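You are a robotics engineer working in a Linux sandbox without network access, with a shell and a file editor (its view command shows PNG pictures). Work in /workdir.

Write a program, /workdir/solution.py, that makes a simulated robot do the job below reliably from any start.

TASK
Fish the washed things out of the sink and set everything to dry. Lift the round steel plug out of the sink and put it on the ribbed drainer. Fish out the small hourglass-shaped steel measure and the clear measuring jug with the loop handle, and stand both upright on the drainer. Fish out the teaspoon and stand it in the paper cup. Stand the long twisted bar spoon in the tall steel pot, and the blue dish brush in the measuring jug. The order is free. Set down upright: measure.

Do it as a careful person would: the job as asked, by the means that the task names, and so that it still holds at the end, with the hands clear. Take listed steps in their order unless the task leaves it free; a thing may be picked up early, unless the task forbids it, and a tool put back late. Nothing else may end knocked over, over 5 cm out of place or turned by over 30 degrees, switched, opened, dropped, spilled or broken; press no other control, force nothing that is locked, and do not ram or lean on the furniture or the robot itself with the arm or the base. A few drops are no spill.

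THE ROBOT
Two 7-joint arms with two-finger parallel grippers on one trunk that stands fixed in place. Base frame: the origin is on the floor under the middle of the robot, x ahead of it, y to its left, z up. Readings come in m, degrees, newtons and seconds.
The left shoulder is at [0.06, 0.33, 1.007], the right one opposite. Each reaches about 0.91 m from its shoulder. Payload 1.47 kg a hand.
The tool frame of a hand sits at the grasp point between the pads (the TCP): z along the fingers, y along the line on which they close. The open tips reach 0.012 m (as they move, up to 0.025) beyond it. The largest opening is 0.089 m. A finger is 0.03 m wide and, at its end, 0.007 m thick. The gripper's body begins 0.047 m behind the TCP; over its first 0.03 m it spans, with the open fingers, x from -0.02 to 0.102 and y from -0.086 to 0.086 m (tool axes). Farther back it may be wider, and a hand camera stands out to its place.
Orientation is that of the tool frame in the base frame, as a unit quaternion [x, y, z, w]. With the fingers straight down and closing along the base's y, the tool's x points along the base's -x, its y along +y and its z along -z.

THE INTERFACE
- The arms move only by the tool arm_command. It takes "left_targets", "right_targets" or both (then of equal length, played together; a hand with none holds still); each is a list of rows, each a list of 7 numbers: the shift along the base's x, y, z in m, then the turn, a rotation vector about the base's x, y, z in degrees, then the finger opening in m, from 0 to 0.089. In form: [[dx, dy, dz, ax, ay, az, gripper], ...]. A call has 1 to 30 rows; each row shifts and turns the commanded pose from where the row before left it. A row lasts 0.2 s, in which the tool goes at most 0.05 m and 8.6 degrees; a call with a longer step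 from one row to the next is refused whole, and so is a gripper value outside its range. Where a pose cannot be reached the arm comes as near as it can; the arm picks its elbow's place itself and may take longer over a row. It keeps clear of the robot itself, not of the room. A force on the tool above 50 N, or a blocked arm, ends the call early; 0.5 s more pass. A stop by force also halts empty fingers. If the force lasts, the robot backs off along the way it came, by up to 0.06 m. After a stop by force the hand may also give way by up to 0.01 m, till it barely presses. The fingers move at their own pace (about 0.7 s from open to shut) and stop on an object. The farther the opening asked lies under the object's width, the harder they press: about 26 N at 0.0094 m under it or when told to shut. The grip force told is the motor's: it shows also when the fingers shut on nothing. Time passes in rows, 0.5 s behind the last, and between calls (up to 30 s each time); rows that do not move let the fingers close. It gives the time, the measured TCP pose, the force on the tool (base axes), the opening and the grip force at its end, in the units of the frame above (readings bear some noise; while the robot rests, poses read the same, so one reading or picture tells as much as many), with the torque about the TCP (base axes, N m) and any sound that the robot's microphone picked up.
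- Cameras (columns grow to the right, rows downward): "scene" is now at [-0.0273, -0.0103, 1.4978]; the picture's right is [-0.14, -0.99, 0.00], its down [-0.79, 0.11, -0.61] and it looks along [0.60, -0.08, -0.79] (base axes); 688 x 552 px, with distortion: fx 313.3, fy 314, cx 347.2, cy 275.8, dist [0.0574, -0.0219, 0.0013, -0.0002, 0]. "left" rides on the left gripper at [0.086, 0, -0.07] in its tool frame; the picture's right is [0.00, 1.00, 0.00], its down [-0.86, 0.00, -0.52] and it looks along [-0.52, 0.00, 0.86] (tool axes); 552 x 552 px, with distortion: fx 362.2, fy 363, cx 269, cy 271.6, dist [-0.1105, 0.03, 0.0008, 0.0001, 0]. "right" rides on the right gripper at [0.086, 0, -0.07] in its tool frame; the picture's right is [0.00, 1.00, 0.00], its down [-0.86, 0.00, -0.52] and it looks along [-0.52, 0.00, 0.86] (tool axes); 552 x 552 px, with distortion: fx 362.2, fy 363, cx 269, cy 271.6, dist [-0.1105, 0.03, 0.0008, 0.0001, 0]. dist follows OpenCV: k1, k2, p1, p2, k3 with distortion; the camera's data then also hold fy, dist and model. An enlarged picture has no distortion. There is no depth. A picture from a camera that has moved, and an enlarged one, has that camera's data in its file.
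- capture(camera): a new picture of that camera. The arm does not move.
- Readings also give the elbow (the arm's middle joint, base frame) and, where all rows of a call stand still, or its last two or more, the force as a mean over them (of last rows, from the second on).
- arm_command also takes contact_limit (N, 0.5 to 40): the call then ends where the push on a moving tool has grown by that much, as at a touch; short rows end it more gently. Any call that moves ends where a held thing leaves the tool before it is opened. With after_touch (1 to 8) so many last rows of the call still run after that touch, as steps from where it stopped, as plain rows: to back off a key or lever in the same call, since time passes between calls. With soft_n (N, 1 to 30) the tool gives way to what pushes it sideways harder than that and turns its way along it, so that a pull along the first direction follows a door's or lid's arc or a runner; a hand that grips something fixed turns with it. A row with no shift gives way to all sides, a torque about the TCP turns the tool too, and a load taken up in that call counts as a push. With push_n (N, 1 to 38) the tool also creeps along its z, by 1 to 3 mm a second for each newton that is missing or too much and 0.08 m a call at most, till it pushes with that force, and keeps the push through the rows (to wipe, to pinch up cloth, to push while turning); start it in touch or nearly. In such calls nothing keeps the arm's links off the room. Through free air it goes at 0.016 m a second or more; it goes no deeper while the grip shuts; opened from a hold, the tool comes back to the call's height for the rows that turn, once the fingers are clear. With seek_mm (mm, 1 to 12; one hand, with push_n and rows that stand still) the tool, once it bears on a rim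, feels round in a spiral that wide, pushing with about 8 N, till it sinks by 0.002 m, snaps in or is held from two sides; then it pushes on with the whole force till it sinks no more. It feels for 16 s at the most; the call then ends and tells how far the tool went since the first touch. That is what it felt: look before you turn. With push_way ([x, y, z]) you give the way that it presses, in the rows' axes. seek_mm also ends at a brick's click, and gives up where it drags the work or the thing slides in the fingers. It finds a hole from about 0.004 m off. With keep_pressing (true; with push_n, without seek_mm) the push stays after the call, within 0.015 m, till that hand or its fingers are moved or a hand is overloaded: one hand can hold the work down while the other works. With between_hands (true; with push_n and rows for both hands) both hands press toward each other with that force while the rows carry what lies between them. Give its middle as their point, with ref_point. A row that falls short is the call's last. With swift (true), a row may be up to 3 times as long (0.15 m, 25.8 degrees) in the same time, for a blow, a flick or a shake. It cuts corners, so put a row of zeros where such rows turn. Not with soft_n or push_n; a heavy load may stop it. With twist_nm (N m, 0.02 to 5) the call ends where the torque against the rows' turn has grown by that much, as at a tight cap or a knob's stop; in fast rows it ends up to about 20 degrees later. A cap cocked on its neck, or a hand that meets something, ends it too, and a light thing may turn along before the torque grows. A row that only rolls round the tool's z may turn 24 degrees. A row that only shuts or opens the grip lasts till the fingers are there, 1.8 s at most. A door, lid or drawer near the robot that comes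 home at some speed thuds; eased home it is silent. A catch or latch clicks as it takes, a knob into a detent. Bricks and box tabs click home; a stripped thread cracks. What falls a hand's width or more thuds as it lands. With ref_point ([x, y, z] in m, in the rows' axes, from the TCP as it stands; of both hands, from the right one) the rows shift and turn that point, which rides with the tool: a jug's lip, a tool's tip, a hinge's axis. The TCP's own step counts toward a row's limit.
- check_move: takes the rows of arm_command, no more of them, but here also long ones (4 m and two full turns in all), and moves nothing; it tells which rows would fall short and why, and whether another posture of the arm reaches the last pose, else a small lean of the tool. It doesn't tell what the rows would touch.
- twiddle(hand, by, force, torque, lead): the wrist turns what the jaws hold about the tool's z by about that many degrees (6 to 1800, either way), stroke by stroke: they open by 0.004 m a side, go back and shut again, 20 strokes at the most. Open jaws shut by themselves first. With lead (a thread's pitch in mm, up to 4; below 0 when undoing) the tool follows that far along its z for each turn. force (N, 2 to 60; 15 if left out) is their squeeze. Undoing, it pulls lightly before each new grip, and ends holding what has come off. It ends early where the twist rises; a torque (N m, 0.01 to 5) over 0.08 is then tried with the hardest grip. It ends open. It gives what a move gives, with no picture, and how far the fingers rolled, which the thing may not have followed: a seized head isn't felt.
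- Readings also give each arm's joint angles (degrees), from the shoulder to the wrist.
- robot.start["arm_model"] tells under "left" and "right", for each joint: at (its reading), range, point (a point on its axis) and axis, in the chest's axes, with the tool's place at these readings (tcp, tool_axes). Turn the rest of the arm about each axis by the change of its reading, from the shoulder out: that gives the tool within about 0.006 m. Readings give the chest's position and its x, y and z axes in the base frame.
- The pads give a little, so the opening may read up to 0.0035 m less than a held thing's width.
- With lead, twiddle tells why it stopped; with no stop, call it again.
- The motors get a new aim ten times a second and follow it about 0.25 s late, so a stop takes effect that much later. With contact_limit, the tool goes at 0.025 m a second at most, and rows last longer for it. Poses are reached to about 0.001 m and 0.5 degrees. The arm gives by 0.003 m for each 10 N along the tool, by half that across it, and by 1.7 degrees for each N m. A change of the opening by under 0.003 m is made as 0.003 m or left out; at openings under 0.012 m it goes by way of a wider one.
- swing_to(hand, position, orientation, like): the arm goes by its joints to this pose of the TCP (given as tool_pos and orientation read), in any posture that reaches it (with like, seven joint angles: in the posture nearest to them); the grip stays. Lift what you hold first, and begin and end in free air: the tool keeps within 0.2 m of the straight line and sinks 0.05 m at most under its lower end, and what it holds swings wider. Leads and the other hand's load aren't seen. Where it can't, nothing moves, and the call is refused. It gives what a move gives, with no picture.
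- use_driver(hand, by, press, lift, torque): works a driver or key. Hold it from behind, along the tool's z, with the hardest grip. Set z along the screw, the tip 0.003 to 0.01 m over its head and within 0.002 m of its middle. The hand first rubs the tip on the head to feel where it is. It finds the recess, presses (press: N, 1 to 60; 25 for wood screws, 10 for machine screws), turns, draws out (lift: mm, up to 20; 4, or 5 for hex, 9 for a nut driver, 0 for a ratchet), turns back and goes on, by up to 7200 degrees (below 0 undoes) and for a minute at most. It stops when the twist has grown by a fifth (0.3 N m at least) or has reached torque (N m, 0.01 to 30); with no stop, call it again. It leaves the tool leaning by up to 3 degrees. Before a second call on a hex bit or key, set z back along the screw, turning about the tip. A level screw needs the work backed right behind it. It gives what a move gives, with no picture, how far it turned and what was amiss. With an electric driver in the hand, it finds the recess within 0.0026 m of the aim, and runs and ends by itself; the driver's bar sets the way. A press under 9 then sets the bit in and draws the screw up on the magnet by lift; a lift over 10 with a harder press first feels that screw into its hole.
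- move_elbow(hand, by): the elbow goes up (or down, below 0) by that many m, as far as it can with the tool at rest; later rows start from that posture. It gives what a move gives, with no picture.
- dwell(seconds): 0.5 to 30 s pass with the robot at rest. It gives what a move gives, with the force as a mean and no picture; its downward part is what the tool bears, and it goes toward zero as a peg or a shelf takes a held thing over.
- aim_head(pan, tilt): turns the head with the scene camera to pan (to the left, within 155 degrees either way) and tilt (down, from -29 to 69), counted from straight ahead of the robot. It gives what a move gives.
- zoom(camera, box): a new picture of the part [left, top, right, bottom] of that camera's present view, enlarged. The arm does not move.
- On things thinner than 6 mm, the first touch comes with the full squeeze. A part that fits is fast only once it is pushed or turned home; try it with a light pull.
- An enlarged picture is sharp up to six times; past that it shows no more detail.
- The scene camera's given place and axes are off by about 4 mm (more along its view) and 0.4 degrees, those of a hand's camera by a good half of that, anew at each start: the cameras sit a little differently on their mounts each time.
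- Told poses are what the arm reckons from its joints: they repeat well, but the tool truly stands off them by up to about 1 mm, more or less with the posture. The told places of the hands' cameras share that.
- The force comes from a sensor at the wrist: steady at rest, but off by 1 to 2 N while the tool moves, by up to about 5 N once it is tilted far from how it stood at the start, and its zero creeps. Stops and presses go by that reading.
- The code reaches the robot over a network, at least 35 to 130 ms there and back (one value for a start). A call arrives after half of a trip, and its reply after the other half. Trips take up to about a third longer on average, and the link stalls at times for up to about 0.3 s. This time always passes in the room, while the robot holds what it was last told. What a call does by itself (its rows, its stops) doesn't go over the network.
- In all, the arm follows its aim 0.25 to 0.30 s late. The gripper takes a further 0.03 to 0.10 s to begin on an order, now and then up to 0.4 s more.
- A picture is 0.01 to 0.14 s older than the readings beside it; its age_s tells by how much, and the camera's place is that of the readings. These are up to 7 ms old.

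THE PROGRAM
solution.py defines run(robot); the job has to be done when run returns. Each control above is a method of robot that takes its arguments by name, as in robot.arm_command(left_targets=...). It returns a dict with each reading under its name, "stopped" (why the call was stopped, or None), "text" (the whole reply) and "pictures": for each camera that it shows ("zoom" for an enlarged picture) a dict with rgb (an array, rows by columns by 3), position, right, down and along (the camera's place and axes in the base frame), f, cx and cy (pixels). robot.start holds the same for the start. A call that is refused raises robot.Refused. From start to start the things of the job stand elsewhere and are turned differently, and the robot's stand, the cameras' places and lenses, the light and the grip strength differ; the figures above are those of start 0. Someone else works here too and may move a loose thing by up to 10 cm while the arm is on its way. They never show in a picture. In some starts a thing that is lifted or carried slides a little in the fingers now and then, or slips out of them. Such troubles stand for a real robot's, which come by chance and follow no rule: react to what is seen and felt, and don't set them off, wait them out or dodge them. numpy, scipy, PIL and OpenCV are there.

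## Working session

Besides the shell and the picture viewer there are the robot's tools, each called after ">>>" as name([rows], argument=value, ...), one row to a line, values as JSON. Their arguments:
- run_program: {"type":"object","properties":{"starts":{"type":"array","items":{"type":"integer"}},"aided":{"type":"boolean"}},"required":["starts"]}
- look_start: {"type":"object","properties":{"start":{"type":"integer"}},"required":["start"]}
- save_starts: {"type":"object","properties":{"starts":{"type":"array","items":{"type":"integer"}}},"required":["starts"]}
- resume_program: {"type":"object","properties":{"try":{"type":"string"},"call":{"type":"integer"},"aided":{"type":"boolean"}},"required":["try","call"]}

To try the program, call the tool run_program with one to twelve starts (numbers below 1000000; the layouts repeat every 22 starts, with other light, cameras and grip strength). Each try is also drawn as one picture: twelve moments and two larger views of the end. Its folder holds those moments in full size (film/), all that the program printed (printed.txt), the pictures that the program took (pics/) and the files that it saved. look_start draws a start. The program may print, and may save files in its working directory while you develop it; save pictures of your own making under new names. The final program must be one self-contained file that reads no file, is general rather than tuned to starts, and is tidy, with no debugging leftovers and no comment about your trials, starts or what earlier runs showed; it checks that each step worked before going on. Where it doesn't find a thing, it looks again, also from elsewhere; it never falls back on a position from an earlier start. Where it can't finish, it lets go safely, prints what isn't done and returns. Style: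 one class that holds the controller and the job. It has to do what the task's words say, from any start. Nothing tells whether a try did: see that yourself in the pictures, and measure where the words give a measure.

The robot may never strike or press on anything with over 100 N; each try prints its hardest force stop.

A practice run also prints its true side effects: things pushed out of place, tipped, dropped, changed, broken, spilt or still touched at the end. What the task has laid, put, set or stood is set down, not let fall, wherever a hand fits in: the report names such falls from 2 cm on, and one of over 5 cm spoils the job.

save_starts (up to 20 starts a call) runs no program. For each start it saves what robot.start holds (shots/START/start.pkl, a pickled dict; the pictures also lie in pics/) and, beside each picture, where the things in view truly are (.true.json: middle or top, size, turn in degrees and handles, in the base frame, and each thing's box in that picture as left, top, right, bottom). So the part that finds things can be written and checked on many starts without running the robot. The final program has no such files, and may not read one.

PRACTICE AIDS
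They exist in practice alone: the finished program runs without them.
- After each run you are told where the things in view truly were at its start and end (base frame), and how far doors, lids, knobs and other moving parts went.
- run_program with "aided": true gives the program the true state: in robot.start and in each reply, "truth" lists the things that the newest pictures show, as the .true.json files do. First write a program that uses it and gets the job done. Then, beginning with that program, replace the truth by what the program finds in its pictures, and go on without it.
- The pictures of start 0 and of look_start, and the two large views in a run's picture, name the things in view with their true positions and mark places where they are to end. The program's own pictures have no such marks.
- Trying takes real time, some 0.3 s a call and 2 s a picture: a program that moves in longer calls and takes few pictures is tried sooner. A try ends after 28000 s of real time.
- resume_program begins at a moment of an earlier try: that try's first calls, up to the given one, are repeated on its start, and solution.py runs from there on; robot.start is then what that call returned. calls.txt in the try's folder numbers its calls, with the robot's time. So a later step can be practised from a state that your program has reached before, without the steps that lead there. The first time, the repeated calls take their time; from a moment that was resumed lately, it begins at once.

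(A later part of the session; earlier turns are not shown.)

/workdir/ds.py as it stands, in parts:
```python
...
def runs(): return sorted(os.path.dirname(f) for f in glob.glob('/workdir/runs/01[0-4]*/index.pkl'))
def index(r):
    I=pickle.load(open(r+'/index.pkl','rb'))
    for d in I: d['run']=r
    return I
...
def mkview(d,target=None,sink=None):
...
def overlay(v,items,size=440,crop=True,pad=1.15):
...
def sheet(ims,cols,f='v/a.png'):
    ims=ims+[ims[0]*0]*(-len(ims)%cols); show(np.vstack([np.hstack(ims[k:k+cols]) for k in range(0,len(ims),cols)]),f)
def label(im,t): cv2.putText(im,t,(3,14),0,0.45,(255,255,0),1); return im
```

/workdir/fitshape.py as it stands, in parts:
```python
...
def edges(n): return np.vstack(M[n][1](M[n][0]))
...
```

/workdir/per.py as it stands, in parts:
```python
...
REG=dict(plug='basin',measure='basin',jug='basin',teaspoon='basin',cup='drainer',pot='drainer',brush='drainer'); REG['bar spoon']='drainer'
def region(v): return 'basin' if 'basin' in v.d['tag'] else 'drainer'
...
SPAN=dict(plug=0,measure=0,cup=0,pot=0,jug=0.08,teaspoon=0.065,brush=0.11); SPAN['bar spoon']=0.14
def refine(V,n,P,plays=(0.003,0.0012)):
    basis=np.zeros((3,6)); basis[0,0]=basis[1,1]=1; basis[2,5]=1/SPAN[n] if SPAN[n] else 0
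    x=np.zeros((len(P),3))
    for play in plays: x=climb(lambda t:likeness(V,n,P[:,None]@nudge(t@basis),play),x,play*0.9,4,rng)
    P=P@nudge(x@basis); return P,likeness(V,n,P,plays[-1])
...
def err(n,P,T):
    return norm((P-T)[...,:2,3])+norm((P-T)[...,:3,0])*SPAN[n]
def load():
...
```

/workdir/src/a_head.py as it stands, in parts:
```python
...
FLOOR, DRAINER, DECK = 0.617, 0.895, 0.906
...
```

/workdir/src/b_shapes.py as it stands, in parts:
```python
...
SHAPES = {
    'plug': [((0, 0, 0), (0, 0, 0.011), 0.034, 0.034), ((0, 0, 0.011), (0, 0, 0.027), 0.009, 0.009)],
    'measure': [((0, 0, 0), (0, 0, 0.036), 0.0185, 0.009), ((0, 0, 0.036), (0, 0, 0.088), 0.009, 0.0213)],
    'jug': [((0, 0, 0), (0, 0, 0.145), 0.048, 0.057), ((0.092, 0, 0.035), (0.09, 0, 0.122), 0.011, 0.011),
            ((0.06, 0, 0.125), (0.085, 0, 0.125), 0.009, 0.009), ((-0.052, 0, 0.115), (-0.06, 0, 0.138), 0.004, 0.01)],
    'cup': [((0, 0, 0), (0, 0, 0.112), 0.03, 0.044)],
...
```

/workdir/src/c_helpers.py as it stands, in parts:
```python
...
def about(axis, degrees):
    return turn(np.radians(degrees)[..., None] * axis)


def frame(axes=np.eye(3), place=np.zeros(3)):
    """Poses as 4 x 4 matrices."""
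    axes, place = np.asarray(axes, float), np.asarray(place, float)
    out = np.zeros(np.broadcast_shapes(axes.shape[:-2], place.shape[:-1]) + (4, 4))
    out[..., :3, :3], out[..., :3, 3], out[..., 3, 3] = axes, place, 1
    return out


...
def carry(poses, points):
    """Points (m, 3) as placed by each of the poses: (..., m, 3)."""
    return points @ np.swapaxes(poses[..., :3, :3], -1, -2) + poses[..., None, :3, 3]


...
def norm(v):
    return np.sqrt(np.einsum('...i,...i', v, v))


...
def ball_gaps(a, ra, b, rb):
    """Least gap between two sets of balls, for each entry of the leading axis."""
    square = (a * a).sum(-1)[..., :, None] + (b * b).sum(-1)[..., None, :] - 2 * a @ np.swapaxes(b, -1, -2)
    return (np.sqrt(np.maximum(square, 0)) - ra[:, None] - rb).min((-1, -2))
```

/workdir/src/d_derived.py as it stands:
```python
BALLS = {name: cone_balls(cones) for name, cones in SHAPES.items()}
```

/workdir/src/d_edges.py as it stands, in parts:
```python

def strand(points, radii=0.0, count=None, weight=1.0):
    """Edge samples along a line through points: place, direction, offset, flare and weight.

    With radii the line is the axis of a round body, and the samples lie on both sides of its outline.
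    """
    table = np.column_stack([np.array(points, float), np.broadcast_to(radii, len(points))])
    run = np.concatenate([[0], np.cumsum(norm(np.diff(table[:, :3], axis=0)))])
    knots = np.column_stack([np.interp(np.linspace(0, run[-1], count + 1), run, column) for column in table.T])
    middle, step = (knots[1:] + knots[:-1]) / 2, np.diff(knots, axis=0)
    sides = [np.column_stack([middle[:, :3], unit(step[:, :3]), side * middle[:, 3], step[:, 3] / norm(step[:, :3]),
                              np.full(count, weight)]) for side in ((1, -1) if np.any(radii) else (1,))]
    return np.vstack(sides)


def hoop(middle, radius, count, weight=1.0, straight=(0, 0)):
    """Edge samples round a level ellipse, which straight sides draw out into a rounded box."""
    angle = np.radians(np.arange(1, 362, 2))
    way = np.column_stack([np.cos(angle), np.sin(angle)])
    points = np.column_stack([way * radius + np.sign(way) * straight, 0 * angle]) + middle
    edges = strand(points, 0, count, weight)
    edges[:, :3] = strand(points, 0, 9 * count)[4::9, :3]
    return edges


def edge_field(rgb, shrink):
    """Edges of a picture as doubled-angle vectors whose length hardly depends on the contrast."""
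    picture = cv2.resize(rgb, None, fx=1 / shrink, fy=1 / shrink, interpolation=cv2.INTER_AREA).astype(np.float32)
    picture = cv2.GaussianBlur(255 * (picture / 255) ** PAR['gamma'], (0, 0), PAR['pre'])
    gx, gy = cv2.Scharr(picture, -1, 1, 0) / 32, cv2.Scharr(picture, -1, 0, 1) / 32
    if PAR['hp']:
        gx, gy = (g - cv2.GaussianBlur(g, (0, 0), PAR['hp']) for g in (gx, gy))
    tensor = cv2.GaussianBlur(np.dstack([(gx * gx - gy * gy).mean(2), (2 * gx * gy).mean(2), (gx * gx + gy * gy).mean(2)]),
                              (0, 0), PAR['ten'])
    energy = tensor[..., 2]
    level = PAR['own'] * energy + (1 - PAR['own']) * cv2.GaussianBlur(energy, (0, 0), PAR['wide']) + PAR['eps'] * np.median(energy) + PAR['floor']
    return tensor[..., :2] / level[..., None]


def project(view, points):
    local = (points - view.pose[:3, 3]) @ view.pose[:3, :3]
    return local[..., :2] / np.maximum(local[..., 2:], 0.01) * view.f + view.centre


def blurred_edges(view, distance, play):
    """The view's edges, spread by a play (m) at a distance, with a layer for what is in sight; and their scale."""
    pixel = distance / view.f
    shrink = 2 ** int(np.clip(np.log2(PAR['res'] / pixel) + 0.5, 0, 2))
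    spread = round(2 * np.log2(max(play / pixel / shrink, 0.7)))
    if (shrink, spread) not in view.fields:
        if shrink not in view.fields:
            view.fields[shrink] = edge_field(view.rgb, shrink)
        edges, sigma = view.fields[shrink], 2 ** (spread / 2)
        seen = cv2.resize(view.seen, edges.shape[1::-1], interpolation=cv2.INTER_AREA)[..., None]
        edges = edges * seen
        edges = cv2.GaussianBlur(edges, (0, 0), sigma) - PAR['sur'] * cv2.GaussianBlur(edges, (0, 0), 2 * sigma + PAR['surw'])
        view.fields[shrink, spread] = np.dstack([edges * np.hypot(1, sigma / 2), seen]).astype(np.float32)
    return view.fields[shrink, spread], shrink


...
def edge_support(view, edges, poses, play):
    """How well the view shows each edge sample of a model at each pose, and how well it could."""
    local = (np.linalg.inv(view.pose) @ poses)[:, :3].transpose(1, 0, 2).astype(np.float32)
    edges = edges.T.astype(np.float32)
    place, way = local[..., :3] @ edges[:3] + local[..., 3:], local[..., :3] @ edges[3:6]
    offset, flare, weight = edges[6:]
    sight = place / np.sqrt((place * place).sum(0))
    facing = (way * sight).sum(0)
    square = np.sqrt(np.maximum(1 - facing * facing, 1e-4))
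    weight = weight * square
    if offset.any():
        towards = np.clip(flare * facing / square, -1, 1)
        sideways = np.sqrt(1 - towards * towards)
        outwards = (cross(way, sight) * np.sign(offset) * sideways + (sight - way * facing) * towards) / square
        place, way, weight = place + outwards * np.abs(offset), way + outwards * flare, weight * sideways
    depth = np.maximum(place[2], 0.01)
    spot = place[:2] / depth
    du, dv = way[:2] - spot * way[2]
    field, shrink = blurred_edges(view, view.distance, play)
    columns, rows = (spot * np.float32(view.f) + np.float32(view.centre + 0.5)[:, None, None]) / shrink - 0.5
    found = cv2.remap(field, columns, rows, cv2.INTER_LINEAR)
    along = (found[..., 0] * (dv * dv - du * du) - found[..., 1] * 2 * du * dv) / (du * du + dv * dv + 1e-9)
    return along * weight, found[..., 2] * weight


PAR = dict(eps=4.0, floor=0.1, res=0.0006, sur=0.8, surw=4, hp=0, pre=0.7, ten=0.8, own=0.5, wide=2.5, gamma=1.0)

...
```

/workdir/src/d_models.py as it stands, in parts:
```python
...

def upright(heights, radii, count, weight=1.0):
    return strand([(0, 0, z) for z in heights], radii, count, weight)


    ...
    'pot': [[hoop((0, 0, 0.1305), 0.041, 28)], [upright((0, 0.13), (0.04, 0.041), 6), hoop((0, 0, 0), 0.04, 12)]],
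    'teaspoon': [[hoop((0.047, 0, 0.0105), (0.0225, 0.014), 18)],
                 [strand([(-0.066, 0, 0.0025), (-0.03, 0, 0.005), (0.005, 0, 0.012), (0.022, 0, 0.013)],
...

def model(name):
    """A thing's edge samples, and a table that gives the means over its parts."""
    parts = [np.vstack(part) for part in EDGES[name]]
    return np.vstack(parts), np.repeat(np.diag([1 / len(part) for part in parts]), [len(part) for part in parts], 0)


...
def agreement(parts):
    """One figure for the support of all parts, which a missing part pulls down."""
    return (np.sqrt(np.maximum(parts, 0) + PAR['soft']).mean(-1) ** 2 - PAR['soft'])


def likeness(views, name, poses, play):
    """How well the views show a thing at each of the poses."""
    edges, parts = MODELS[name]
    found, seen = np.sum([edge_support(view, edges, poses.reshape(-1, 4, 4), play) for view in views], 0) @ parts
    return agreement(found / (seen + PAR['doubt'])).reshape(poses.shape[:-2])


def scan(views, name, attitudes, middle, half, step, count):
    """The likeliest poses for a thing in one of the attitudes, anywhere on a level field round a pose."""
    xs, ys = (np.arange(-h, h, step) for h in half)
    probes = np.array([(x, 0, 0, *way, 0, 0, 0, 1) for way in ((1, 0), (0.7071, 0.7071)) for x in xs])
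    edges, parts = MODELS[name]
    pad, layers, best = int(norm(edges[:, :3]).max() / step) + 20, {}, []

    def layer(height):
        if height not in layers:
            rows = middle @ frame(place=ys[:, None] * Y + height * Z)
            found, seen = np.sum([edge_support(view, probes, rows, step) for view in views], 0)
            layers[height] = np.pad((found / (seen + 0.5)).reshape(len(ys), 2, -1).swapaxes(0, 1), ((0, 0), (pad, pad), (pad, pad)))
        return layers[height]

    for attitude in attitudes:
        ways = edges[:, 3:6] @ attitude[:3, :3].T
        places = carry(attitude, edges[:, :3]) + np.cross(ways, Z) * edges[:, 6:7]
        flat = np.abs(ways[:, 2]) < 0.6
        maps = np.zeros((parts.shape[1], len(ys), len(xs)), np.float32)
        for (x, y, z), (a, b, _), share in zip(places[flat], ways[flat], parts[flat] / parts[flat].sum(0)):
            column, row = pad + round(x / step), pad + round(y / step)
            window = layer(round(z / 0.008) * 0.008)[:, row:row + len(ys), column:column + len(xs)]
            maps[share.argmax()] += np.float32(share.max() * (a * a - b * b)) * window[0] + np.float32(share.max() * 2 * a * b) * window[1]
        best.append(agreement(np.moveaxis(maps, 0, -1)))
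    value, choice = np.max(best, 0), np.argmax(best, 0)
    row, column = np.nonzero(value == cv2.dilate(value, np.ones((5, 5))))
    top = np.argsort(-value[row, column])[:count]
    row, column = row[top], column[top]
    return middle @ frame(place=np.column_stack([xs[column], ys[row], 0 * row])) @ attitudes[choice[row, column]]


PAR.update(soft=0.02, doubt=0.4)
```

View /workdir/v/a.png

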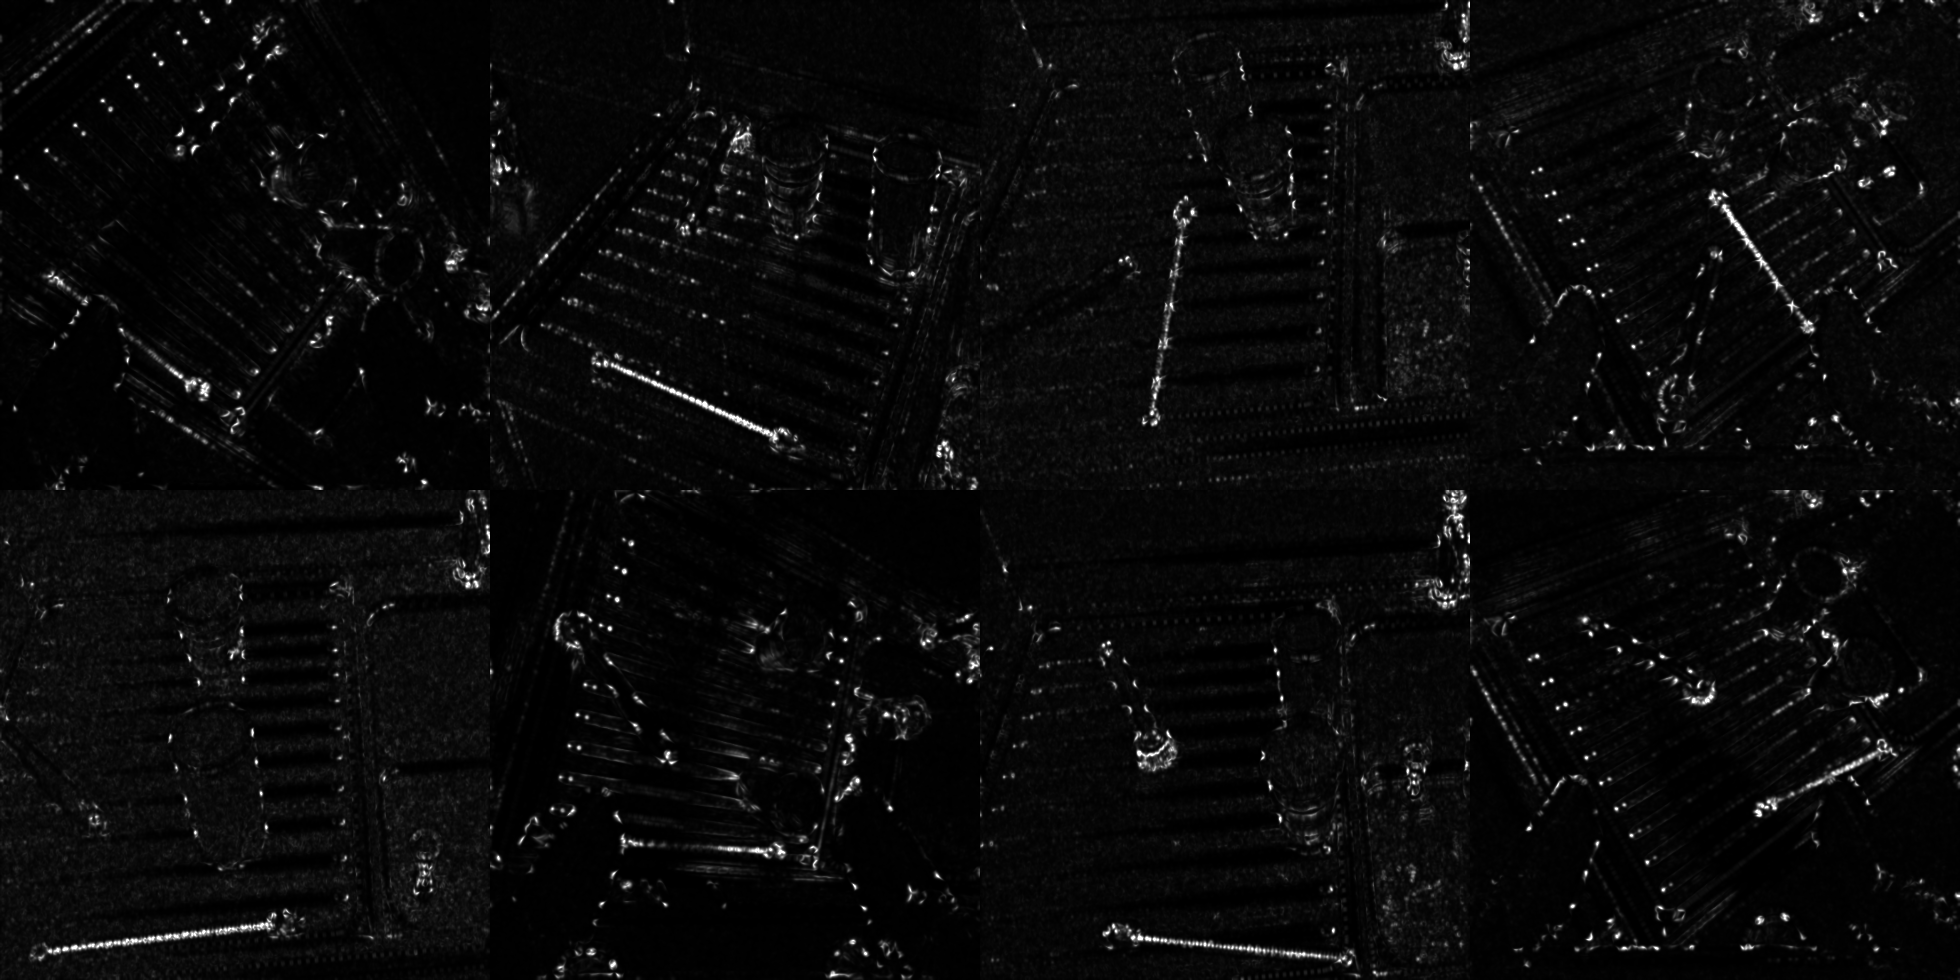

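```bash
cd /workdir; python - <<'E'
s=open('src/d_edges.py').read()
s=s.replace('''def strand(points, radii=0.0, count=None, weight=1.0):
    """Edge samples along a line through points: place, direction, offset, flare and weight.
''','''def strand(points, radii, count, glitter=False):
    """Samples along a line through points: place, direction, offset, flare, and whether edge or glitter is due.
''').replace('np.full(count, weight)','np.full(count, glitter)').replace('def hoop(middle, radius, count, weight=1.0, straight=(0, 0))','def hoop(middle, radius, count, straight=(0, 0))').replace('strand(points, 0, count, weight)','strand(points, 0, count)')
a=s.index('def edge_field'); b=s.index('def project')
s=s[:a]+'''def edge_field(rgb, shrink):
    """Edges of a picture as doubled-angle vectors, and its glitter, both hardly depending on the contrast."""
    picture = cv2.resize(rgb, None, fx=1 / shrink, fy=1 / shrink, interpolation=cv2.INTER_AREA).astype(np.float32)
    picture = cv2.GaussianBlur(255 * (picture / 255) ** PAR['gamma'], (0, 0), PAR['pre'])
    gx, gy = cv2.Scharr(picture, -1, 1, 0) / 32, cv2.Scharr(picture, -1, 0, 1) / 32
    if PAR['hp']:
        gx, gy = (g - cv2.GaussianBlur(g, (0, 0), PAR['hp']) for g in (gx, gy))
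    tensor = np.dstack([(gx * gx - gy * gy).mean(2), (2 * gx * gy).mean(2), (gx * gx + gy * gy).mean(2)])
    fine, coarse, wide = (cv2.GaussianBlur(tensor, (0, 0), sigma) for sigma in (PAR['ten'], PAR['gten'], PAR['wide']))
    level = (1 - PAR['own']) * wide[..., 2:] + PAR['eps'] * np.median(fine[..., 2]) + PAR['floor']
    glitter = coarse[..., 2:] - norm(coarse[..., :2])[..., None]
    return np.dstack([fine[..., :2] / (level + PAR['own'] * fine[..., 2:]), PAR['gain'] * glitter / (level + PAR['own'] * coarse[..., 2:])])


'''+s[b:]
s=s.replace('offset, flare, weight = edges[6:]','offset, flare, glitter = edges[6:]').replace('''    square = np.sqrt(np.maximum(1 - facing * facing, 1e-4))
    weight = weight * square
''','''    weight = square = np.sqrt(np.maximum(1 - facing * facing, 1e-4))
''').replace('return along * weight, found[..., 2] * weight','return np.where(glitter, found[..., 2], along) * weight, found[..., 3] * weight')
s=s.replace('res=0.0006','res=0.001, gten=1.3, gain=1.5')
open('src/d_edges.py','w').write(s)
s=open('src/d_models.py').read()
a=s.index("    'teaspoon': [["); b=s.index('}\n\n\ndef model')
s=s[:a]+'''    'teaspoon': [*sectors(hoop((0.047, 0, 0.0105), (0.0225, 0.014), 18), 3),
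                 [strand([(-0.066, 0, 0.0025), (-0.03, 0, 0.005)], (0.0045, 0.004), 4), hoop((-0.065, 0, 0.0025), 0.0045, 6)[2:4]],
                 [strand([(-0.03, 0, 0.005), (0.005, 0, 0.012), (0.022, 0, 0.013)], (0.004, 0.002, 0.0015), 6)]],
    'bar spoon': [[hoop((0.124, 0, 0.0075), (0.019, 0.0125), 18)], [hoop((-0.136, 0, 0.005), (0.0085, 0.0075), 10)],
                  *sectors(strand([(-0.125, 0, 0.0035), (0.105, 0, 0.0035)], 0, 30, glitter=True), 3)],
    'brush': [[hoop((0.097, 0, 0.034), 0.0195, 14)], [hoop((-0.115, 0, 0.008), 0.01, 12)[3:9]],
              [strand([(-0.11, 0, 0.008), (-0.06, 0, 0.012), (-0.015, 0, 0.02)], (0.011, 0.0115, 0.01), 8)],
              [strand([(-0.015, 0, 0.02), (0.03, 0, 0.033), (0.075, 0, 0.035)], (0.01, 0.006, 0.0085), 8)]],
'''+s[b:]
s=s.replace('''def upright(heights, radii, count, weight=1.0):
    return strand([(0, 0, z) for z in heights], radii, count, weight)
''','''def upright(heights, radii, count):
    return strand([(0, 0, z) for z in heights], radii, count)


def sectors(edges, count):
    return [[part] for part in np.split(edges, count)]
''')
s=s.replace("(np.sqrt(np.maximum(parts, 0) + PAR['soft']).mean(-1) ** 2 - PAR['soft'])","((np.maximum(parts, 0) + PAR['soft']) ** PAR['p']).mean(-1) ** (1 / PAR['p']) - PAR['soft']").replace('PAR.update(soft=0.02','PAR.update(p=0.5, soft=0.02')
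s=s.replace("probes = np.array([(x, 0, 0, *way, 0, 0, 0, 1) for way in ((1, 0), (0.7071, 0.7071)) for x in xs])","probes = np.array([(x, 0, 0, a, b, 0, 0, 0, glitter) for a, b, glitter in ((1, 0, 0), (0.707, 0.707, 0), (1, 0, 1)) for x in xs])").replace('reshape(len(ys), 2, -1)','reshape(len(ys), 3, -1)')
a=s.index("        for (x, y, z), (a, b, _), share"); b=s.index('        best.append')
s=s[:a]+'''        blends = np.where(edges[:, 8:], Z, np.column_stack([ways[:, 0] ** 2 - ways[:, 1] ** 2, 2 * ways[:, 0] * ways[:, 1], 0 * flat]))
        for (x, y, z), blend, share in zip(places[flat], blends[flat], parts[flat] / (parts[flat].sum(0) + 1e-9)):
            column, row = pad + round(x / step), pad + round(y / step)
            for channel, factor in zip(layer(round(z / 0.008) * 0.008), blend * share.max()):
                if factor:
                    maps[share.argmax()] += np.float32(factor) * channel[row:row + len(ys), column:column + len(xs)]
'''+s[b:]
open('src/d_models.py','w').write(s)
E
python per.py
```

```text
         plug                  measure               jug                   teaspoon              cup                   pot                   brush                 bar spoon             
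  2   3s  0 0.39/0.15   1.0     0 0.63/0.14   1.0     0 0.39/0.08   2.4     0 0.50/0.28   0.7     0 0.55/0.17   1.2     0 0.56/0.15   1.4     0 0.42/0.23   6.2     0 0.42/0.24   1.2    
 11   3s  0 0.36/0.17   0.7     0 0.58/0.11   1.8     0 0.36/0.09   1.6     0 0.53/0.26   0.7     0 0.44/0.12   1.8     0 0.51/0.12   1.6     0 0.47/0.24   4.8     0 0.37/0.24   1.8    
 13   3s  0 0.39/0.21   0.3     0 0.58/0.14   0.3     0 0.40/0.09   1.7     0 0.41/0.33   2.0     0 0.50/0.12   1.3     0 0.54/0.11   1.3     0 0.52/0.20   3.6     0 0.38/0.20   1.6    
 18   3s  0 0.41/0.16   0.9     0 0.65/0.12   0.7     0 0.42/0.10   2.3     0 0.40/0.28   1.0     0 0.42/0.13   0.8     0 0.51/0.14   0.5     0 0.48/0.24   1.9     0 0.29/0.16   1.3    
  3   3s  0 0.41/0.18   1.1     0 0.64/0.12   1.1     0 0.36/0.13   3.1     0 0.47/0.32   1.4     0 0.52/0.13   0.8     0 0.54/0.12   0.2     0 0.55/0.21   2.1     0 0.39/0.24   0.8    
  7   3s  0 0.41/0.15   1.2     0 0.49/0.15   1.0     0 0.38/0.08   2.2     0 0.40/0.27   2.2     0 0.49/0.15   0.8     0 0.47/0.14   0.8     0 0.49/0.23   2.4     0 0.40/0.24   1.2    
  8   3s  0 0.41/0.20   2.8     0 0.59/0.17   2.3     0 0.36/0.08   3.0     0 0.54/0.30   2.3     0 0.53/0.14   2.0     0 0.51/0.12   2.2     0 0.47/0.21   5.0     0 0.33/0.20   2.3    
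  0   2s  0 0.37/0.19   1.2     0 0.61/0.13   1.1     0 0.40/0.08   2.6     0 0.54/0.27   1.9     0 0.41/0.13   0.9     0 0.55/0.14   0.8     0 0.47/0.29   2.8     0 0.43/0.28   0.6    
  1   2s  0 0.39/0.20   1.2     0 0.57/0.12   1.1     0 0.43/0.09   1.4     0 0.51/0.25   1.4     0 0.53/0.12   0.9     0 0.47/0.17   1.2     0 0.36/0.23   1.3     0 0.37/0.25   1.5    
 10   2s  0 0.41/0.14   0.6     0 0.57/0.12   0.7     0 0.38/0.08   1.6     0 0.65/0.33   1.6     0 0.42/0.13   1.4     0 0.48/0.14   1.9     0 0.59/0.22   3.9     0 0.27/0.16   2.5    
 12   2s  0 0.35/0.15   1.0     0 0.58/0.11   1.4     0 0.35/0.09   2.1     0 0.41/0.23   0.8     0 0.48/0.13   0.6     0 0.49/0.14   0.1     0 0.50/0.22   2.6     0 0.35/0.24   2.2    
 14   3s  0 0.43/0.20   1.2     0 0.63/0.15   0.7     0 0.47/0.09   1.1     0 0.53/0.24   1.5     0 0.51/0.12   0.2     0 0.48/0.13   0.5     0 0.48/0.24   2.3     0 0.42/0.27   0.4    
 15   3s  0 0.39/0.16   0.3     0 0.62/0.14   0.6     0 0.41/0.09   3.2     0 0.64/0.32   1.0     0 0.51/0.11   0.8     0 0.42/0.15   1.4     0 0.49/0.21   3.7     0 0.33/0.21   1.7    
 16   3s  0 0.39/0.19   0.8     0 0.59/0.16   1.0     0 0.29/0.09   0.6     0 0.52/0.25   1.9     0 0.55/0.12   2.0     0 0.49/0.13   1.8     0 0.50/0.27   6.8     0 0.39/0.30   2.3    
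 17   3s  0 0.33/0.18   2.1     0 0.53/0.13   1.3     0 0.32/0.08   2.5     0 0.47/0.28   2.9     0 0.50/0.11   1.9     0 0.51/0.10   2.6     0 0.57/0.24   2.7     0 0.36/0.25   3.0    
  4   3s  0 0.42/0.17   1.3     0 0.56/0.14   0.5     0 0.37/0.09   2.5     0 0.53/0.26   1.1     0 0.40/0.11   2.6     0 0.46/0.13   1.9     0 0.42/0.23   4.8     0 0.39/0.24   3.0    
  5   3s  0 0.36/0.15   0.3     0 0.59/0.16   0.5     0 0.39/0.09   1.5     0 0.59/0.29   1.2     0 0.48/0.11   0.4     0 0.52/0.17   1.5     0 0.53/0.22   2.3     0 0.33/0.22   0.5    
  6   2s  0 0.37/0.19   1.1     0 0.49/0.15   1.0     0 0.35/0.07   1.1     0 0.70/0.39   2.0     0 0.42/0.11   0.7     0 0.50/0.15   1.3     0 0.50/0.24   1.6     0 0.34/0.22   1.3    
  9   3s  0 0.38/0.17   1.2     0 0.60/0.13   1.0     0 0.40/0.09   1.8     0 0.53/0.27   0.5     0 0.50/0.11   0.7     0 0.46/0.12   0.8     0 0.54/0.20   3.5     0 0.27/0.15   0.9    
```

```bash
cd /workdir; cat > tune.py <<'E'
from per import *
D=load(); out=pickle.load(open('cands.pkl','rb')); sets=[]
for r,V,T,S in D:
    for n in REG:
        P,s,e=out[r,n]; sets.append((r,n,[v for v in V if region(v)==REG[n]],np.concatenate([P[[np.where(e<0.008,s,-1).argmax()]],P[e>0.03]])))
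for n in REG:
    E=np.array([(np.linalg.inv(T[n])@P[0])[[0,1,1],[3,3,0]]*[1000,1000,SPAN[n]*1000] for r,V,T,S in D for rr,nn,_,P in sets if rr==r and nn==n]); print(n,E.mean(0),E.std(0))
def ev(fresh=True):
    res={n:[] for n in REG}; last=None
    for r,n,W,P in sets:
        if fresh and r!=last:
            for rr,V,T,S in D:
                if rr in (r,last):
                    for v in V: v.fields={}
        last=r; s=likeness(W,n,P,PAR['play']); res[n].append((s[0],s[1:].max()))
    R={n:np.array(res[n]) for n in REG}
    m={n:np.log(np.sort(R[n][:,0])[:6].mean()/np.sort(R[n][:,1])[-6:].mean()) for n in REG}
    return -np.log(np.mean([np.exp(-2*x) for x in m.values()]))/2,R
PAR['play']=0.0012
best,R=ev(); print(best,{n:(round(R[n][:,0].min(),2),round(R[n][:,1].max(),2)) for n in R},flush=True)
for k,vals in [('p',(0.25,0.05,-0.5)),('soft',(0.05,0.1)),('eps',(1,2,8,16)),('own',(0.2,0.35,0.7)),('wide',(1.8,4)),('sur',(0.5,1.0)),('surw',(2,7)),('hp',(3,6)),('pre',(0.5,1.0)),('ten',(0.5,1.1)),('gamma',(0.6,1.4)),('gten',(1.0,1.8)),('gain',(1.0,2.2)),('doubt',(0.2,0.8)),('floor',(0.03,1.0))]:
    old=PAR[k]; o=[]
    for x in vals:
        PAR[k]=x; b,R2=ev(); o.append((x,round(b,3)))
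        if b>best+0.004: best,old,R=b,x,R2
    PAR[k]=old; print(k,o,old,'%.3f'%best,flush=True)
print(PAR,{n:(round(float(R[n][:,0].min()),2),round(float(R[n][:,1].max()),2)) for n in R})
E
time python tune.py
```

```text
plug [ 0.273 -0.189  0.   ] [0.803 0.858 0.   ]
measure [-0.099 -0.031  0.   ] [0.757 0.807 0.   ]
jug [ 0.057 -0.293  0.305] [1.003 0.834 0.989]
teaspoon [-0.189 -0.034  0.035] [1.043 0.887 0.305]
cup [-0.139  0.278  0.   ] [0.725 1.034 0.   ]
pot [-0.251  0.201  0.   ] [1.08  0.841 0.   ]
brush [-2.083 -1.022 -0.456] [1.259 0.645 1.029]
bar spoon [ 0.552  0.139 -0.162] [0.736 0.82  0.577]
0.6023865972551792 {'plug': (np.float64(0.33), np.float64(0.21)), 'measure': (np.float64(0.49), np.float64(0.17)), 'jug': (np.float64(0.29), np.float64(0.13)), 'teaspoon': (np.float64(0.4), np.float64(0.39)), 'cup': (np.float64(0.4), np.float64(0.17)), 'pot': (np.float64(0.42), np.float64(0.17)), 'brush': (np.float64(0.36), np.float64(0.29)), 'bar spoon': (np.float64(0.27), np.float64(0.3))}
p [(0.25, np.float64(0.642)), (0.05, np.float64(0.66)), (-0.5, np.float64(0.697))] -0.5 0.697
soft [(0.05, np.float64(0.684)), (0.1, np.float64(0.669))] 0.02 0.697
eps [(1, np.float64(0.666)), (2, np.float64(0.682)), (8, np.float64(0.706)), (16, np.float64(0.696))] 8 0.706
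own [(0.2, np.float64(0.703)), (0.35, np.float64(0.706)), (0.7, np.float64(0.698))] 0.5 0.706
wide [(1.8, np.float64(0.705)), (4, np.float64(0.692))] 2.5 0.706
sur [(0.5, np.float64(0.674)), (1.0, np.float64(0.693))] 0.8 0.706
surw [(2, np.float64(0.699)), (7, np.float64(0.698))] 4 0.706
hp [(3, np.float64(0.712)), (6, np.float64(0.719))] 6 0.719
pre [(0.5, np.float64(0.741)), (1.0, np.float64(0.662))] 0.5 0.741
ten [(0.5, np.float64(0.758)), (1.1, np.float64(0.72))] 0.5 0.758
gamma [(0.6, np.float64(0.767)), (1.4, np.float64(0.729))] 0.6 0.767
gten [(1.0, np.float64(0.772)), (1.8, np.float64(0.758))] 1.0 0.772
gain [(1.0, np.float64(0.755)), (2.2, np.float64(0.786))] 2.2 0.786
doubt [(0.2, np.float64(0.77)), (0.8, np.float64(0.803))] 0.8 0.803
floor [(0.03, np.float64(0.803)), (1.0, np.float64(0.803))] 0.1 0.803
{'eps': 8, 'floor': 0.1, 'res': 0.001, 'gten': 1.0, 'gain': 2.2, 'sur': 0.8, 'surw': 4, 'hp': 6, 'pre': 0.5, 'ten': 0.5, 'own': 0.5, 'wide': 2.5, 'gamma': 0.6, 'p': -0.5, 'soft': 0.02, 'doubt': 0.8, 'play': 0.0012} {'plug': (0.31, 0.16), 'measure': (0.37, 0.11), 'jug': (0.16, 0.08), 'teaspoon': (0.27, 0.24), 'cup': (0.23, 0.13), 'pot': (0.27, 0.12), 'brush': (0.28, 0.2), 'bar spoon': (0.29, 0.23)}
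real	5m9.846s
user	4m56.077s
sys	0m11.993s
```

```bash
cd /workdir; python - <<'E'
s=open('src/d_edges.py').read()
a=s.index('def edge_field'); b=s.index('def project')
s=s[:a]+'''def edge_field(rgb, shrink):
    """Edges of a picture as doubled-angle vectors, and its glitter, both hardly depending on the contrast."""
    picture = cv2.resize(rgb, None, fx=1 / shrink, fy=1 / shrink, interpolation=cv2.INTER_AREA).astype(np.float32)
    picture = blur(255 * (picture / 255) ** 0.6, 0.5)
    gx, gy = cv2.Scharr(picture, -1, 1, 0) / 32, cv2.Scharr(picture, -1, 0, 1) / 32
    tensor = np.dstack([(gx * gx - gy * gy).mean(2), (2 * gx * gy).mean(2), (gx * gx + gy * gy).mean(2)])
    fine, coarse = blur(tensor, 0.6), blur(tensor, 1.1)
    level = blur(tensor, 2.5)[..., 2:] + 16 * np.median(fine[..., 2]) + 0.2
    glitter = coarse[..., 2:] - norm(coarse[..., :2])[..., None]
    return np.dstack([2 * fine[..., :2] / (level + fine[..., 2:]), 4 * glitter / (level + coarse[..., 2:])])


'''+s[b:]
s=s.replace('def edge_field','''def blur(picture, sigma):
    return cv2.GaussianBlur(picture, (0, 0), sigma)


def edge_field''')
s=s.replace("edges = cv2.GaussianBlur(edges, (0, 0), sigma) - PAR['sur'] * cv2.GaussianBlur(edges, (0, 0), 2 * sigma + PAR['surw'])","edges = blur(edges, sigma) - 0.8 * blur(edges, 2 * sigma + 4)")
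a=s.index('PAR = dict'); b=s.index('\n',a); s=s[:a]+'PAR = dict(res=0.001, soft=0.03, doubt=0.4, prior=0.1)'+s[b:]
open('src/d_edges.py','w').write(s)
s=open('src/d_models.py').read()
s=s.replace("((np.maximum(parts, 0) + PAR['soft']) ** PAR['p']).mean(-1) ** (1 / PAR['p']) - PAR['soft']","np.exp(np.log(np.logaddexp(30 * parts, 1) / 30).mean(-1))")
s=s.replace("found / (seen + PAR['doubt'])","(found + PAR['prior'] * PAR['doubt']) / (seen + PAR['doubt'])").replace("\n\nPAR.update(p=0.5, soft=0.02, doubt=0.4)\n","")
s=s.replace("hoop((0.097, 0, 0.034), 0.0195, 14)], [hoop((-0.115, 0, 0.008), 0.01, 12)[3:9]]","hoop((0.0965, 0, 0.034), 0.0195, 14)], [hoop((-0.1175, 0, 0.008), 0.01, 12)[3:9]]")
open('src/d_models.py','w').write(s)
E
cat > pre.py <<'E'
from per import *
C=pickle.load(open('per_cal.pkl','rb'))
def cv(d,target,S):
    v=mkview(d,target,S); v.pose=v.told@C[d['run']][1][v.camera]; return v
def overlap(n,P,m,Q,pad=0.0): return ball_gaps(carry(P,BALLS[n][:,:3]),BALLS[n][:,3],carry(Q,BALLS[m][:,:3]),BALLS[m][:,3])<pad
def local(V,n,P0,level,half=0.13,step=0.003):
    att=frame(about(Z,np.arange(0,360,np.degrees(1.5*step/SPAN[n]) if SPAN[n] else 360)))
    return refine(V,n,scan(V,n,att,frame(place=[*P0[:2,3],level]),(half+SPAN[n]+0.04,)*2,step,25))
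if __name__=='__main__':
  ims=[]
  for r in runs()[:7]:
    I=index(r); S=C[r][0]
    for k,d in enumerate(I):
        if d['tag'].startswith('pre ') and not d['zoom']:
            n=d['tag'][4:]; T=I[k+2]['T']; P0=T[n]; V=[cv(x,P0[:3,3],S) for x in (d,I[k+2])]; level=FLOOR if P0[2,3]<0.8 else DRAINER; row=''
            for W in (V,V[:1]):
                P,s=local(W,n,P0,level); e=err(n,P,P0); ok=e<0.01
                away=~np.any([overlap(n,P,m,T[m]) for m in SHAPES if m in T],0)
                row+=f" | {s[ok].max() if ok.any() else 0:.2f} near-false {np.where(e>0.015,s,0).max():.2f} absent {np.where(away,s,0).max():.2f} {'!' if not ok[s.argmax()] else ' '} {(np.linalg.inv(P0)@P[s.argmax()])[[0,1,1],[3,3,0]].round(4)*[1000,1000,SPAN[n]*1000]}".ljust(62)
            print(r[-7:],n.ljust(10),row)
E
python per.py | cut -c1-200; python pre.py | sort -k2,3 -s
```

```text
         plug                  measure               jug                   teaspoon              cup                   pot                   brush                 bar spoon             
  2   4s  0 0.40/0.15   1.0     0 0.64/0.18   1.1     0 0.36/0.11   2.1     0 0.51/0.28   0.9     0 0.55/0.18   1.1     0 0.55/0.16   1.4     0 0.42/0.22   2.6     0 0.50/0.28   1.4    
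 11   3s  0 0.37/0.18   0.7     0 0.57/0.12   1.7     0 0.29/0.09   2.1     0 0.52/0.22   0.7     0 0.43/0.12   1.9     0 0.48/0.12   1.7     0 0.44/0.20   2.7     0 0.43/0.28   1.4    
 13   3s  0 0.40/0.18   0.3     0 0.58/0.18   0.2     0 0.35/0.09   2.1     0 0.43/0.32   2.1     0 0.49/0.13   1.2     0 0.53/0.12   1.1     0 0.52/0.21   1.8     0 0.47/0.26   1.4    
 18   3s  0 0.43/0.17   0.9     0 0.65/0.13   0.8     0 0.38/0.11   1.8     0 0.41/0.27   0.9     0 0.41/0.14   0.7     0 0.49/0.13   0.4     0 0.47/0.23   2.9     0 0.35/0.19   1.5    
  3   3s  0 0.42/0.18   1.1     0 0.64/0.13   1.0     0 0.33/0.14   3.7     0 0.49/0.32   1.3     0 0.51/0.14   0.6     0 0.54/0.12   0.2     0 0.54/0.20   1.3     0 0.48/0.27   0.8    
  7   3s  0 0.43/0.15   1.2     0 0.54/0.18   1.1     0 0.35/0.09   2.4     0 0.43/0.27   2.1     0 0.49/0.17   0.8     0 0.48/0.14   0.8     0 0.49/0.23   2.6     0 0.49/0.26   1.5    
  8   3s  0 0.40/0.18   2.7     0 0.58/0.16   2.5     0 0.32/0.11   3.5     0 0.52/0.23   2.4     0 0.51/0.14   2.3     0 0.48/0.13   2.2     0 0.45/0.21   2.8     0 0.43/0.25   2.5    
  0   3s  0 0.41/0.22   1.3     0 0.61/0.13   1.2     0 0.35/0.09   3.0     0 0.58/0.24   2.0     0 0.41/0.15   0.8     0 0.55/0.13   0.7     0 0.49/0.27   1.4     0 0.50/0.29   1.0    
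  1   3s  0 0.41/0.18   1.0     0 0.57/0.12   1.1     0 0.39/0.09   1.2     0 0.52/0.22   1.2     0 0.53/0.12   1.0     0 0.48/0.17   1.1     0 0.36/0.21   1.5     0 0.46/0.31   1.6    
 10   3s  0 0.42/0.14   0.8     0 0.59/0.13   0.6     0 0.34/0.09   2.1     0 0.67/0.25   1.7     0 0.43/0.13   1.2     0 0.48/0.14   1.6     0 0.61/0.24   1.8     0 0.34/0.21   2.7    
 12   4s  0 0.36/0.15   0.8     0 0.56/0.12   1.3     0 0.29/0.09   2.1     0 0.41/0.23   1.0     0 0.46/0.13   0.8     0 0.46/0.13   0.1     0 0.49/0.22   2.0     0 0.41/0.26   1.8    
 14   4s  0 0.47/0.18   1.1     0 0.65/0.16   0.8     0 0.43/0.10   1.1     0 0.55/0.21   1.7     0 0.50/0.13   0.3     0 0.47/0.13   0.5     0 0.42/0.23   1.3     0 0.50/0.31   0.5    
 15   4s  0 0.40/0.16   0.4     0 0.64/0.14   0.6     0 0.37/0.10   3.2     0 0.68/0.25   0.9     0 0.50/0.12   0.9     0 0.40/0.15   1.4     0 0.51/0.19   2.0     0 0.42/0.24   1.7    
 16   4s  0 0.41/0.16   1.0     0 0.59/0.16   1.0    -1 0.00/0.19! 25.0     0 0.52/0.24   1.9     0 0.55/0.12   1.9     0 0.48/0.15   1.7     0 0.47/0.27   5.0     0 0.48/0.32   2.2    
 17   3s  0 0.36/0.17   2.2     0 0.55/0.12   1.5     0 0.26/0.10   2.7     0 0.49/0.22   3.4     0 0.51/0.13   2.0     0 0.51/0.12   2.7     0 0.57/0.22   3.1     0 0.44/0.30   3.2    
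  4   4s  0 0.45/0.17   1.1     0 0.56/0.15   0.4     0 0.33/0.10   3.1     0 0.55/0.22   1.3     0 0.38/0.11   2.7     0 0.44/0.13   1.8     0 0.45/0.22   3.1     0 0.47/0.24   3.0    
  5   4s  0 0.38/0.17   0.4     0 0.60/0.16   0.3     0 0.36/0.10   1.6     0 0.60/0.25   1.2     0 0.45/0.11   0.4     0 0.49/0.17   1.6     0 0.52/0.21   1.2     0 0.38/0.25   0.4    
  6   3s  0 0.38/0.17   1.0     0 0.49/0.17   1.2     0 0.29/0.09   1.2     0 0.70/0.26   1.7     0 0.43/0.13   0.6     0 0.49/0.15   1.3     0 0.54/0.25   1.2     0 0.45/0.30   1.2    
  9   4s  0 0.41/0.18   1.1     0 0.63/0.13   1.0     0 0.36/0.10   1.7     0 0.57/0.23   0.4     0 0.50/0.13   0.7     0 0.46/0.13   0.6     0 0.52/0.20   2.3     0 0.36/0.19   1.3    
_start2 bar spoon   | 0.50 near-false 0.34 absent 0.16   [-1.4    0.1    0.336]   | 0.32 near-false 0.30 absent 0.11   [-0.7    0.8    0.966]  
_start2 brush       | 0.40 near-false 0.21 absent 0.19   [-0.8    1.     2.079]   | 0.43 near-false 0.21 absent 0.15   [1.1   1.5   1.166]     
_start2 jug         | 0.33 near-false 0.12 absent 0.10   [-0.6  -1.9  -0.44]      | 0.26 near-false 0.14 absent 0.11   [-2.1   -0.8   -2.352]  
_start2 measure     | 0.50 near-false 0.14 absent 0.14   [1.6 0.4 0. ]            | 0.29 near-false 0.16 absent 0.12   [1.7 0.3 0. ]           
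_start2 plug        | 0.35 near-false 0.20 absent 0.13   [ 1.6 -1.7  0. ]         | 0.34 near-false 0.23 absent 0.13   [ 1.7 -1.8  0. ]        
_start2 teaspoon    | 0.00 near-false 0.37 absent 0.37 ! [121.4   -35.9    64.564] | 0.00 near-false 0.37 absent 0.37 ! [114.3   -67.4    64.629]Traceback (most recent call last):
  File "/workdir/pre.py", line 15, in <module>
    n=d['tag'][4:]; T=I[k+2]['T']; P0=T[n]; V=[cv(x,P0[:3,3],S) for x in (d,I[k+2])]; level=FLOOR if P0[2,3]<0.8 else DRAINER; row=''
                                      ~^^^
KeyError: 'bar spoon zoom'
```

```bash
cd /workdir; sed -i "s/if d\['tag'\].startswith('pre ') and not d\['zoom'\]:/if d['tag'].startswith('pre ') and d['tag'][4:] in SHAPES:/" pre.py; python pre.py | sort -k2,3 -s; cat > t6.py <<'E'
from pre import *
ims=[]
for r in runs()[:7]:
    I=index(r); S=C[r][0]
    for k,d in enumerate(I):
        if d['tag']=='pre teaspoon':
            P0=I[k+2]['T']['teaspoon']; ims.append(label(overlay(cv(d,P0[:3,3],S),[(MODELS['teaspoon'][0],P0)],400,False),r[-7:]))
sheet(ims,5)
E
python t6.py
```

```text
_start2 bar spoon   | 0.50 near-false 0.34 absent 0.16   [-1.4    0.1    0.336]   | 0.32 near-false 0.30 absent 0.11   [-0.7    0.8    0.966]  
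start18 bar spoon   | 0.38 near-false 0.20 absent 0.12   [-0.7   0.4   0.91]      | 0.39 near-false 0.24 absent 0.14   [-1.     0.     0.378]  
_start7 bar spoon   | 0.59 near-false 0.47 absent 0.14   [ 0.3   -1.    -0.112]   | 0.40 near-false 0.28 absent 0.20   [-0.5  -0.9   0.14]     
_start2 brush       | 0.40 near-false 0.21 absent 0.19   [-0.8    1.     2.079]   | 0.43 near-false 0.21 absent 0.15   [1.1   1.5   1.166]     
start13 brush       | 0.30 near-false 0.19 absent 0.19   [-1.9   -1.7    0.341]   | 0.26 near-false 0.23 absent 0.23   [-0.7   -1.7    0.737]  
start18 brush       | 0.39 near-false 0.26 absent 0.21   [ 3.4   -1.9   -0.748]   | 0.39 near-false 0.21 absent 0.16   [ 4.6   -2.5   -1.364]  
_start3 brush       | 0.41 near-false 0.23 absent 0.23   [ 2.8   -1.2    1.386]   | 0.27 near-false 0.25 absent 0.25   [ 3.2  -1.7   0.99]     
_start7 brush       | 0.36 near-false 0.19 absent 0.17   [ 1.4   -1.9   -0.891]   | 0.00 near-false 0.22 absent 0.21 ! [-140.4    133.     -42.867]
_start8 brush       | 0.41 near-false 0.24 absent 0.23   [-1.3    0.     0.253]   | 0.40 near-false 0.29 absent 0.23   [-1.2  -2.   -0.88]     
_start2 jug         | 0.33 near-false 0.12 absent 0.10   [-0.6  -1.9  -0.44]      | 0.26 near-false 0.14 absent 0.11   [-2.1   -0.8   -2.352]  
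start13 jug         | 0.31 near-false 0.13 absent 0.11   [ 2.2   -0.8   -0.264]   | 0.00 near-false 0.20 absent 0.13 ! [ 0.2   -0.9   78.904]  
start18 jug         | 0.39 near-false 0.12 absent 0.11   [ 0.6   -0.5    0.648]   | 0.29 near-false 0.12 absent 0.12   [ 0.8    0.2   -1.376]  
_start3 jug         | 0.35 near-false 0.14 absent 0.11   [-1.   0.1  0.2]         | 0.34 near-false 0.14 absent 0.14   [-0.4   0.5  -0.68]     
_start7 jug         | 0.38 near-false 0.12 absent 0.12   [0.5   0.5   0.976]      | 0.00 near-false 0.21 absent 0.12 ! [ -0.7    -0.4   -33.496]
_start7 jug         | 0.32 near-false 0.11 absent 0.11   [ 1.2    0.6   -2.328]   | 0.28 near-false 0.12 absent 0.12   [1.1   0.7   0.824]     
_start8 jug         | 0.30 near-false 0.14 absent 0.14   [ 2.1  3.8 -0.6]         | 0.32 near-false 0.15 absent 0.15   [ 2.     4.1   -1.072]  
_start2 measure     | 0.50 near-false 0.14 absent 0.14   [1.6 0.4 0. ]            | 0.29 near-false 0.16 absent 0.12   [1.7 0.3 0. ]           
start11 measure     | 0.56 near-false 0.12 absent 0.12   [ 0.3 -0.6  0. ]         | 0.52 near-false 0.14 absent 0.14   [ 0.1 -0.5  0. ]        
start13 measure     | 0.55 near-false 0.18 absent 0.18   [-0.9  0.7 -0. ]         | 0.49 near-false 0.20 absent 0.15   [-1.   1.2 -0. ]        
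start18 measure     | 0.35 near-false 0.19 absent 0.14   [-0.   0.5 -0. ]         | 0.32 near-false 0.18 absent 0.16   [ 3.  -1.1 -0. ]        
_start3 measure     | 0.18 near-false 0.15 absent 0.12   [-0.8  0.4 -0. ]         | 0.18 near-false 0.16 absent 0.16   [-0.8  0.3 -0. ]        
_start7 measure     | 0.55 near-false 0.16 absent 0.16   [-0.7 -1.  -0. ]         | 0.52 near-false 0.16 absent 0.16   [-1.3 -1.4 -0. ]        
_start8 measure     | 0.48 near-false 0.15 absent 0.15   [-1.8  0.8  0. ]         | 0.29 near-false 0.17 absent 0.17   [-1.5  0.3  0. ]        
_start2 plug        | 0.35 near-false 0.20 absent 0.13   [ 1.6 -1.7  0. ]         | 0.34 near-false 0.23 absent 0.13   [ 1.7 -1.8  0. ]        
start11 plug        | 0.22 near-false 0.24 absent 0.24 ! [  29.9 -172.6   -0. ]   | 0.30 near-false 0.29 absent 0.29   [-1.  -8.4 -0. ]        
start13 plug        | 0.38 near-false 0.17 absent 0.17   [ 0.   1.3 -0. ]         | 0.37 near-false 0.21 absent 0.15   [ 0.3  1.2 -0. ]        
start18 plug        | 0.43 near-false 0.17 absent 0.12   [-0.3 -0.5  0. ]         | 0.44 near-false 0.18 absent 0.15   [-0.2 -0.   0. ]        
_start3 plug        | 0.37 near-false 0.15 absent 0.14   [ 0.3  1.1 -0. ]         | 0.41 near-false 0.24 absent 0.15   [ 0.   0.9 -0. ]        
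_start7 plug        | 0.44 near-false 0.17 absent 0.14   [-0.  -0.2  0. ]         | 0.45 near-false 0.17 absent 0.14   [-0.  0.  0.]           
_start2 teaspoon    | 0.00 near-false 0.37 absent 0.37 ! [121.4   -35.9    64.564] | 0.00 near-false 0.37 absent 0.37 ! [114.3   -67.4    64.629]
start18 teaspoon    | 0.00 near-false 0.26 absent 0.23 ! [ 31.6    19.3   -18.245] | 0.18 near-false 0.27 absent 0.23 ! [-2.4   16.4   -5.245]  
start18 teaspoon    | 0.27 near-false 0.24 absent 0.23   [-0.6    4.5   -4.309]   | 0.22 near-false 0.25 absent 0.25 ! [ -74.6   -154.6     61.425]
_start7 teaspoon    | 0.27 near-false 0.34 absent 0.34 ! [123.3   170.6   -56.284] | 0.27 near-false 0.36 absent 0.36 ! [115.6   180.4    44.499]
```

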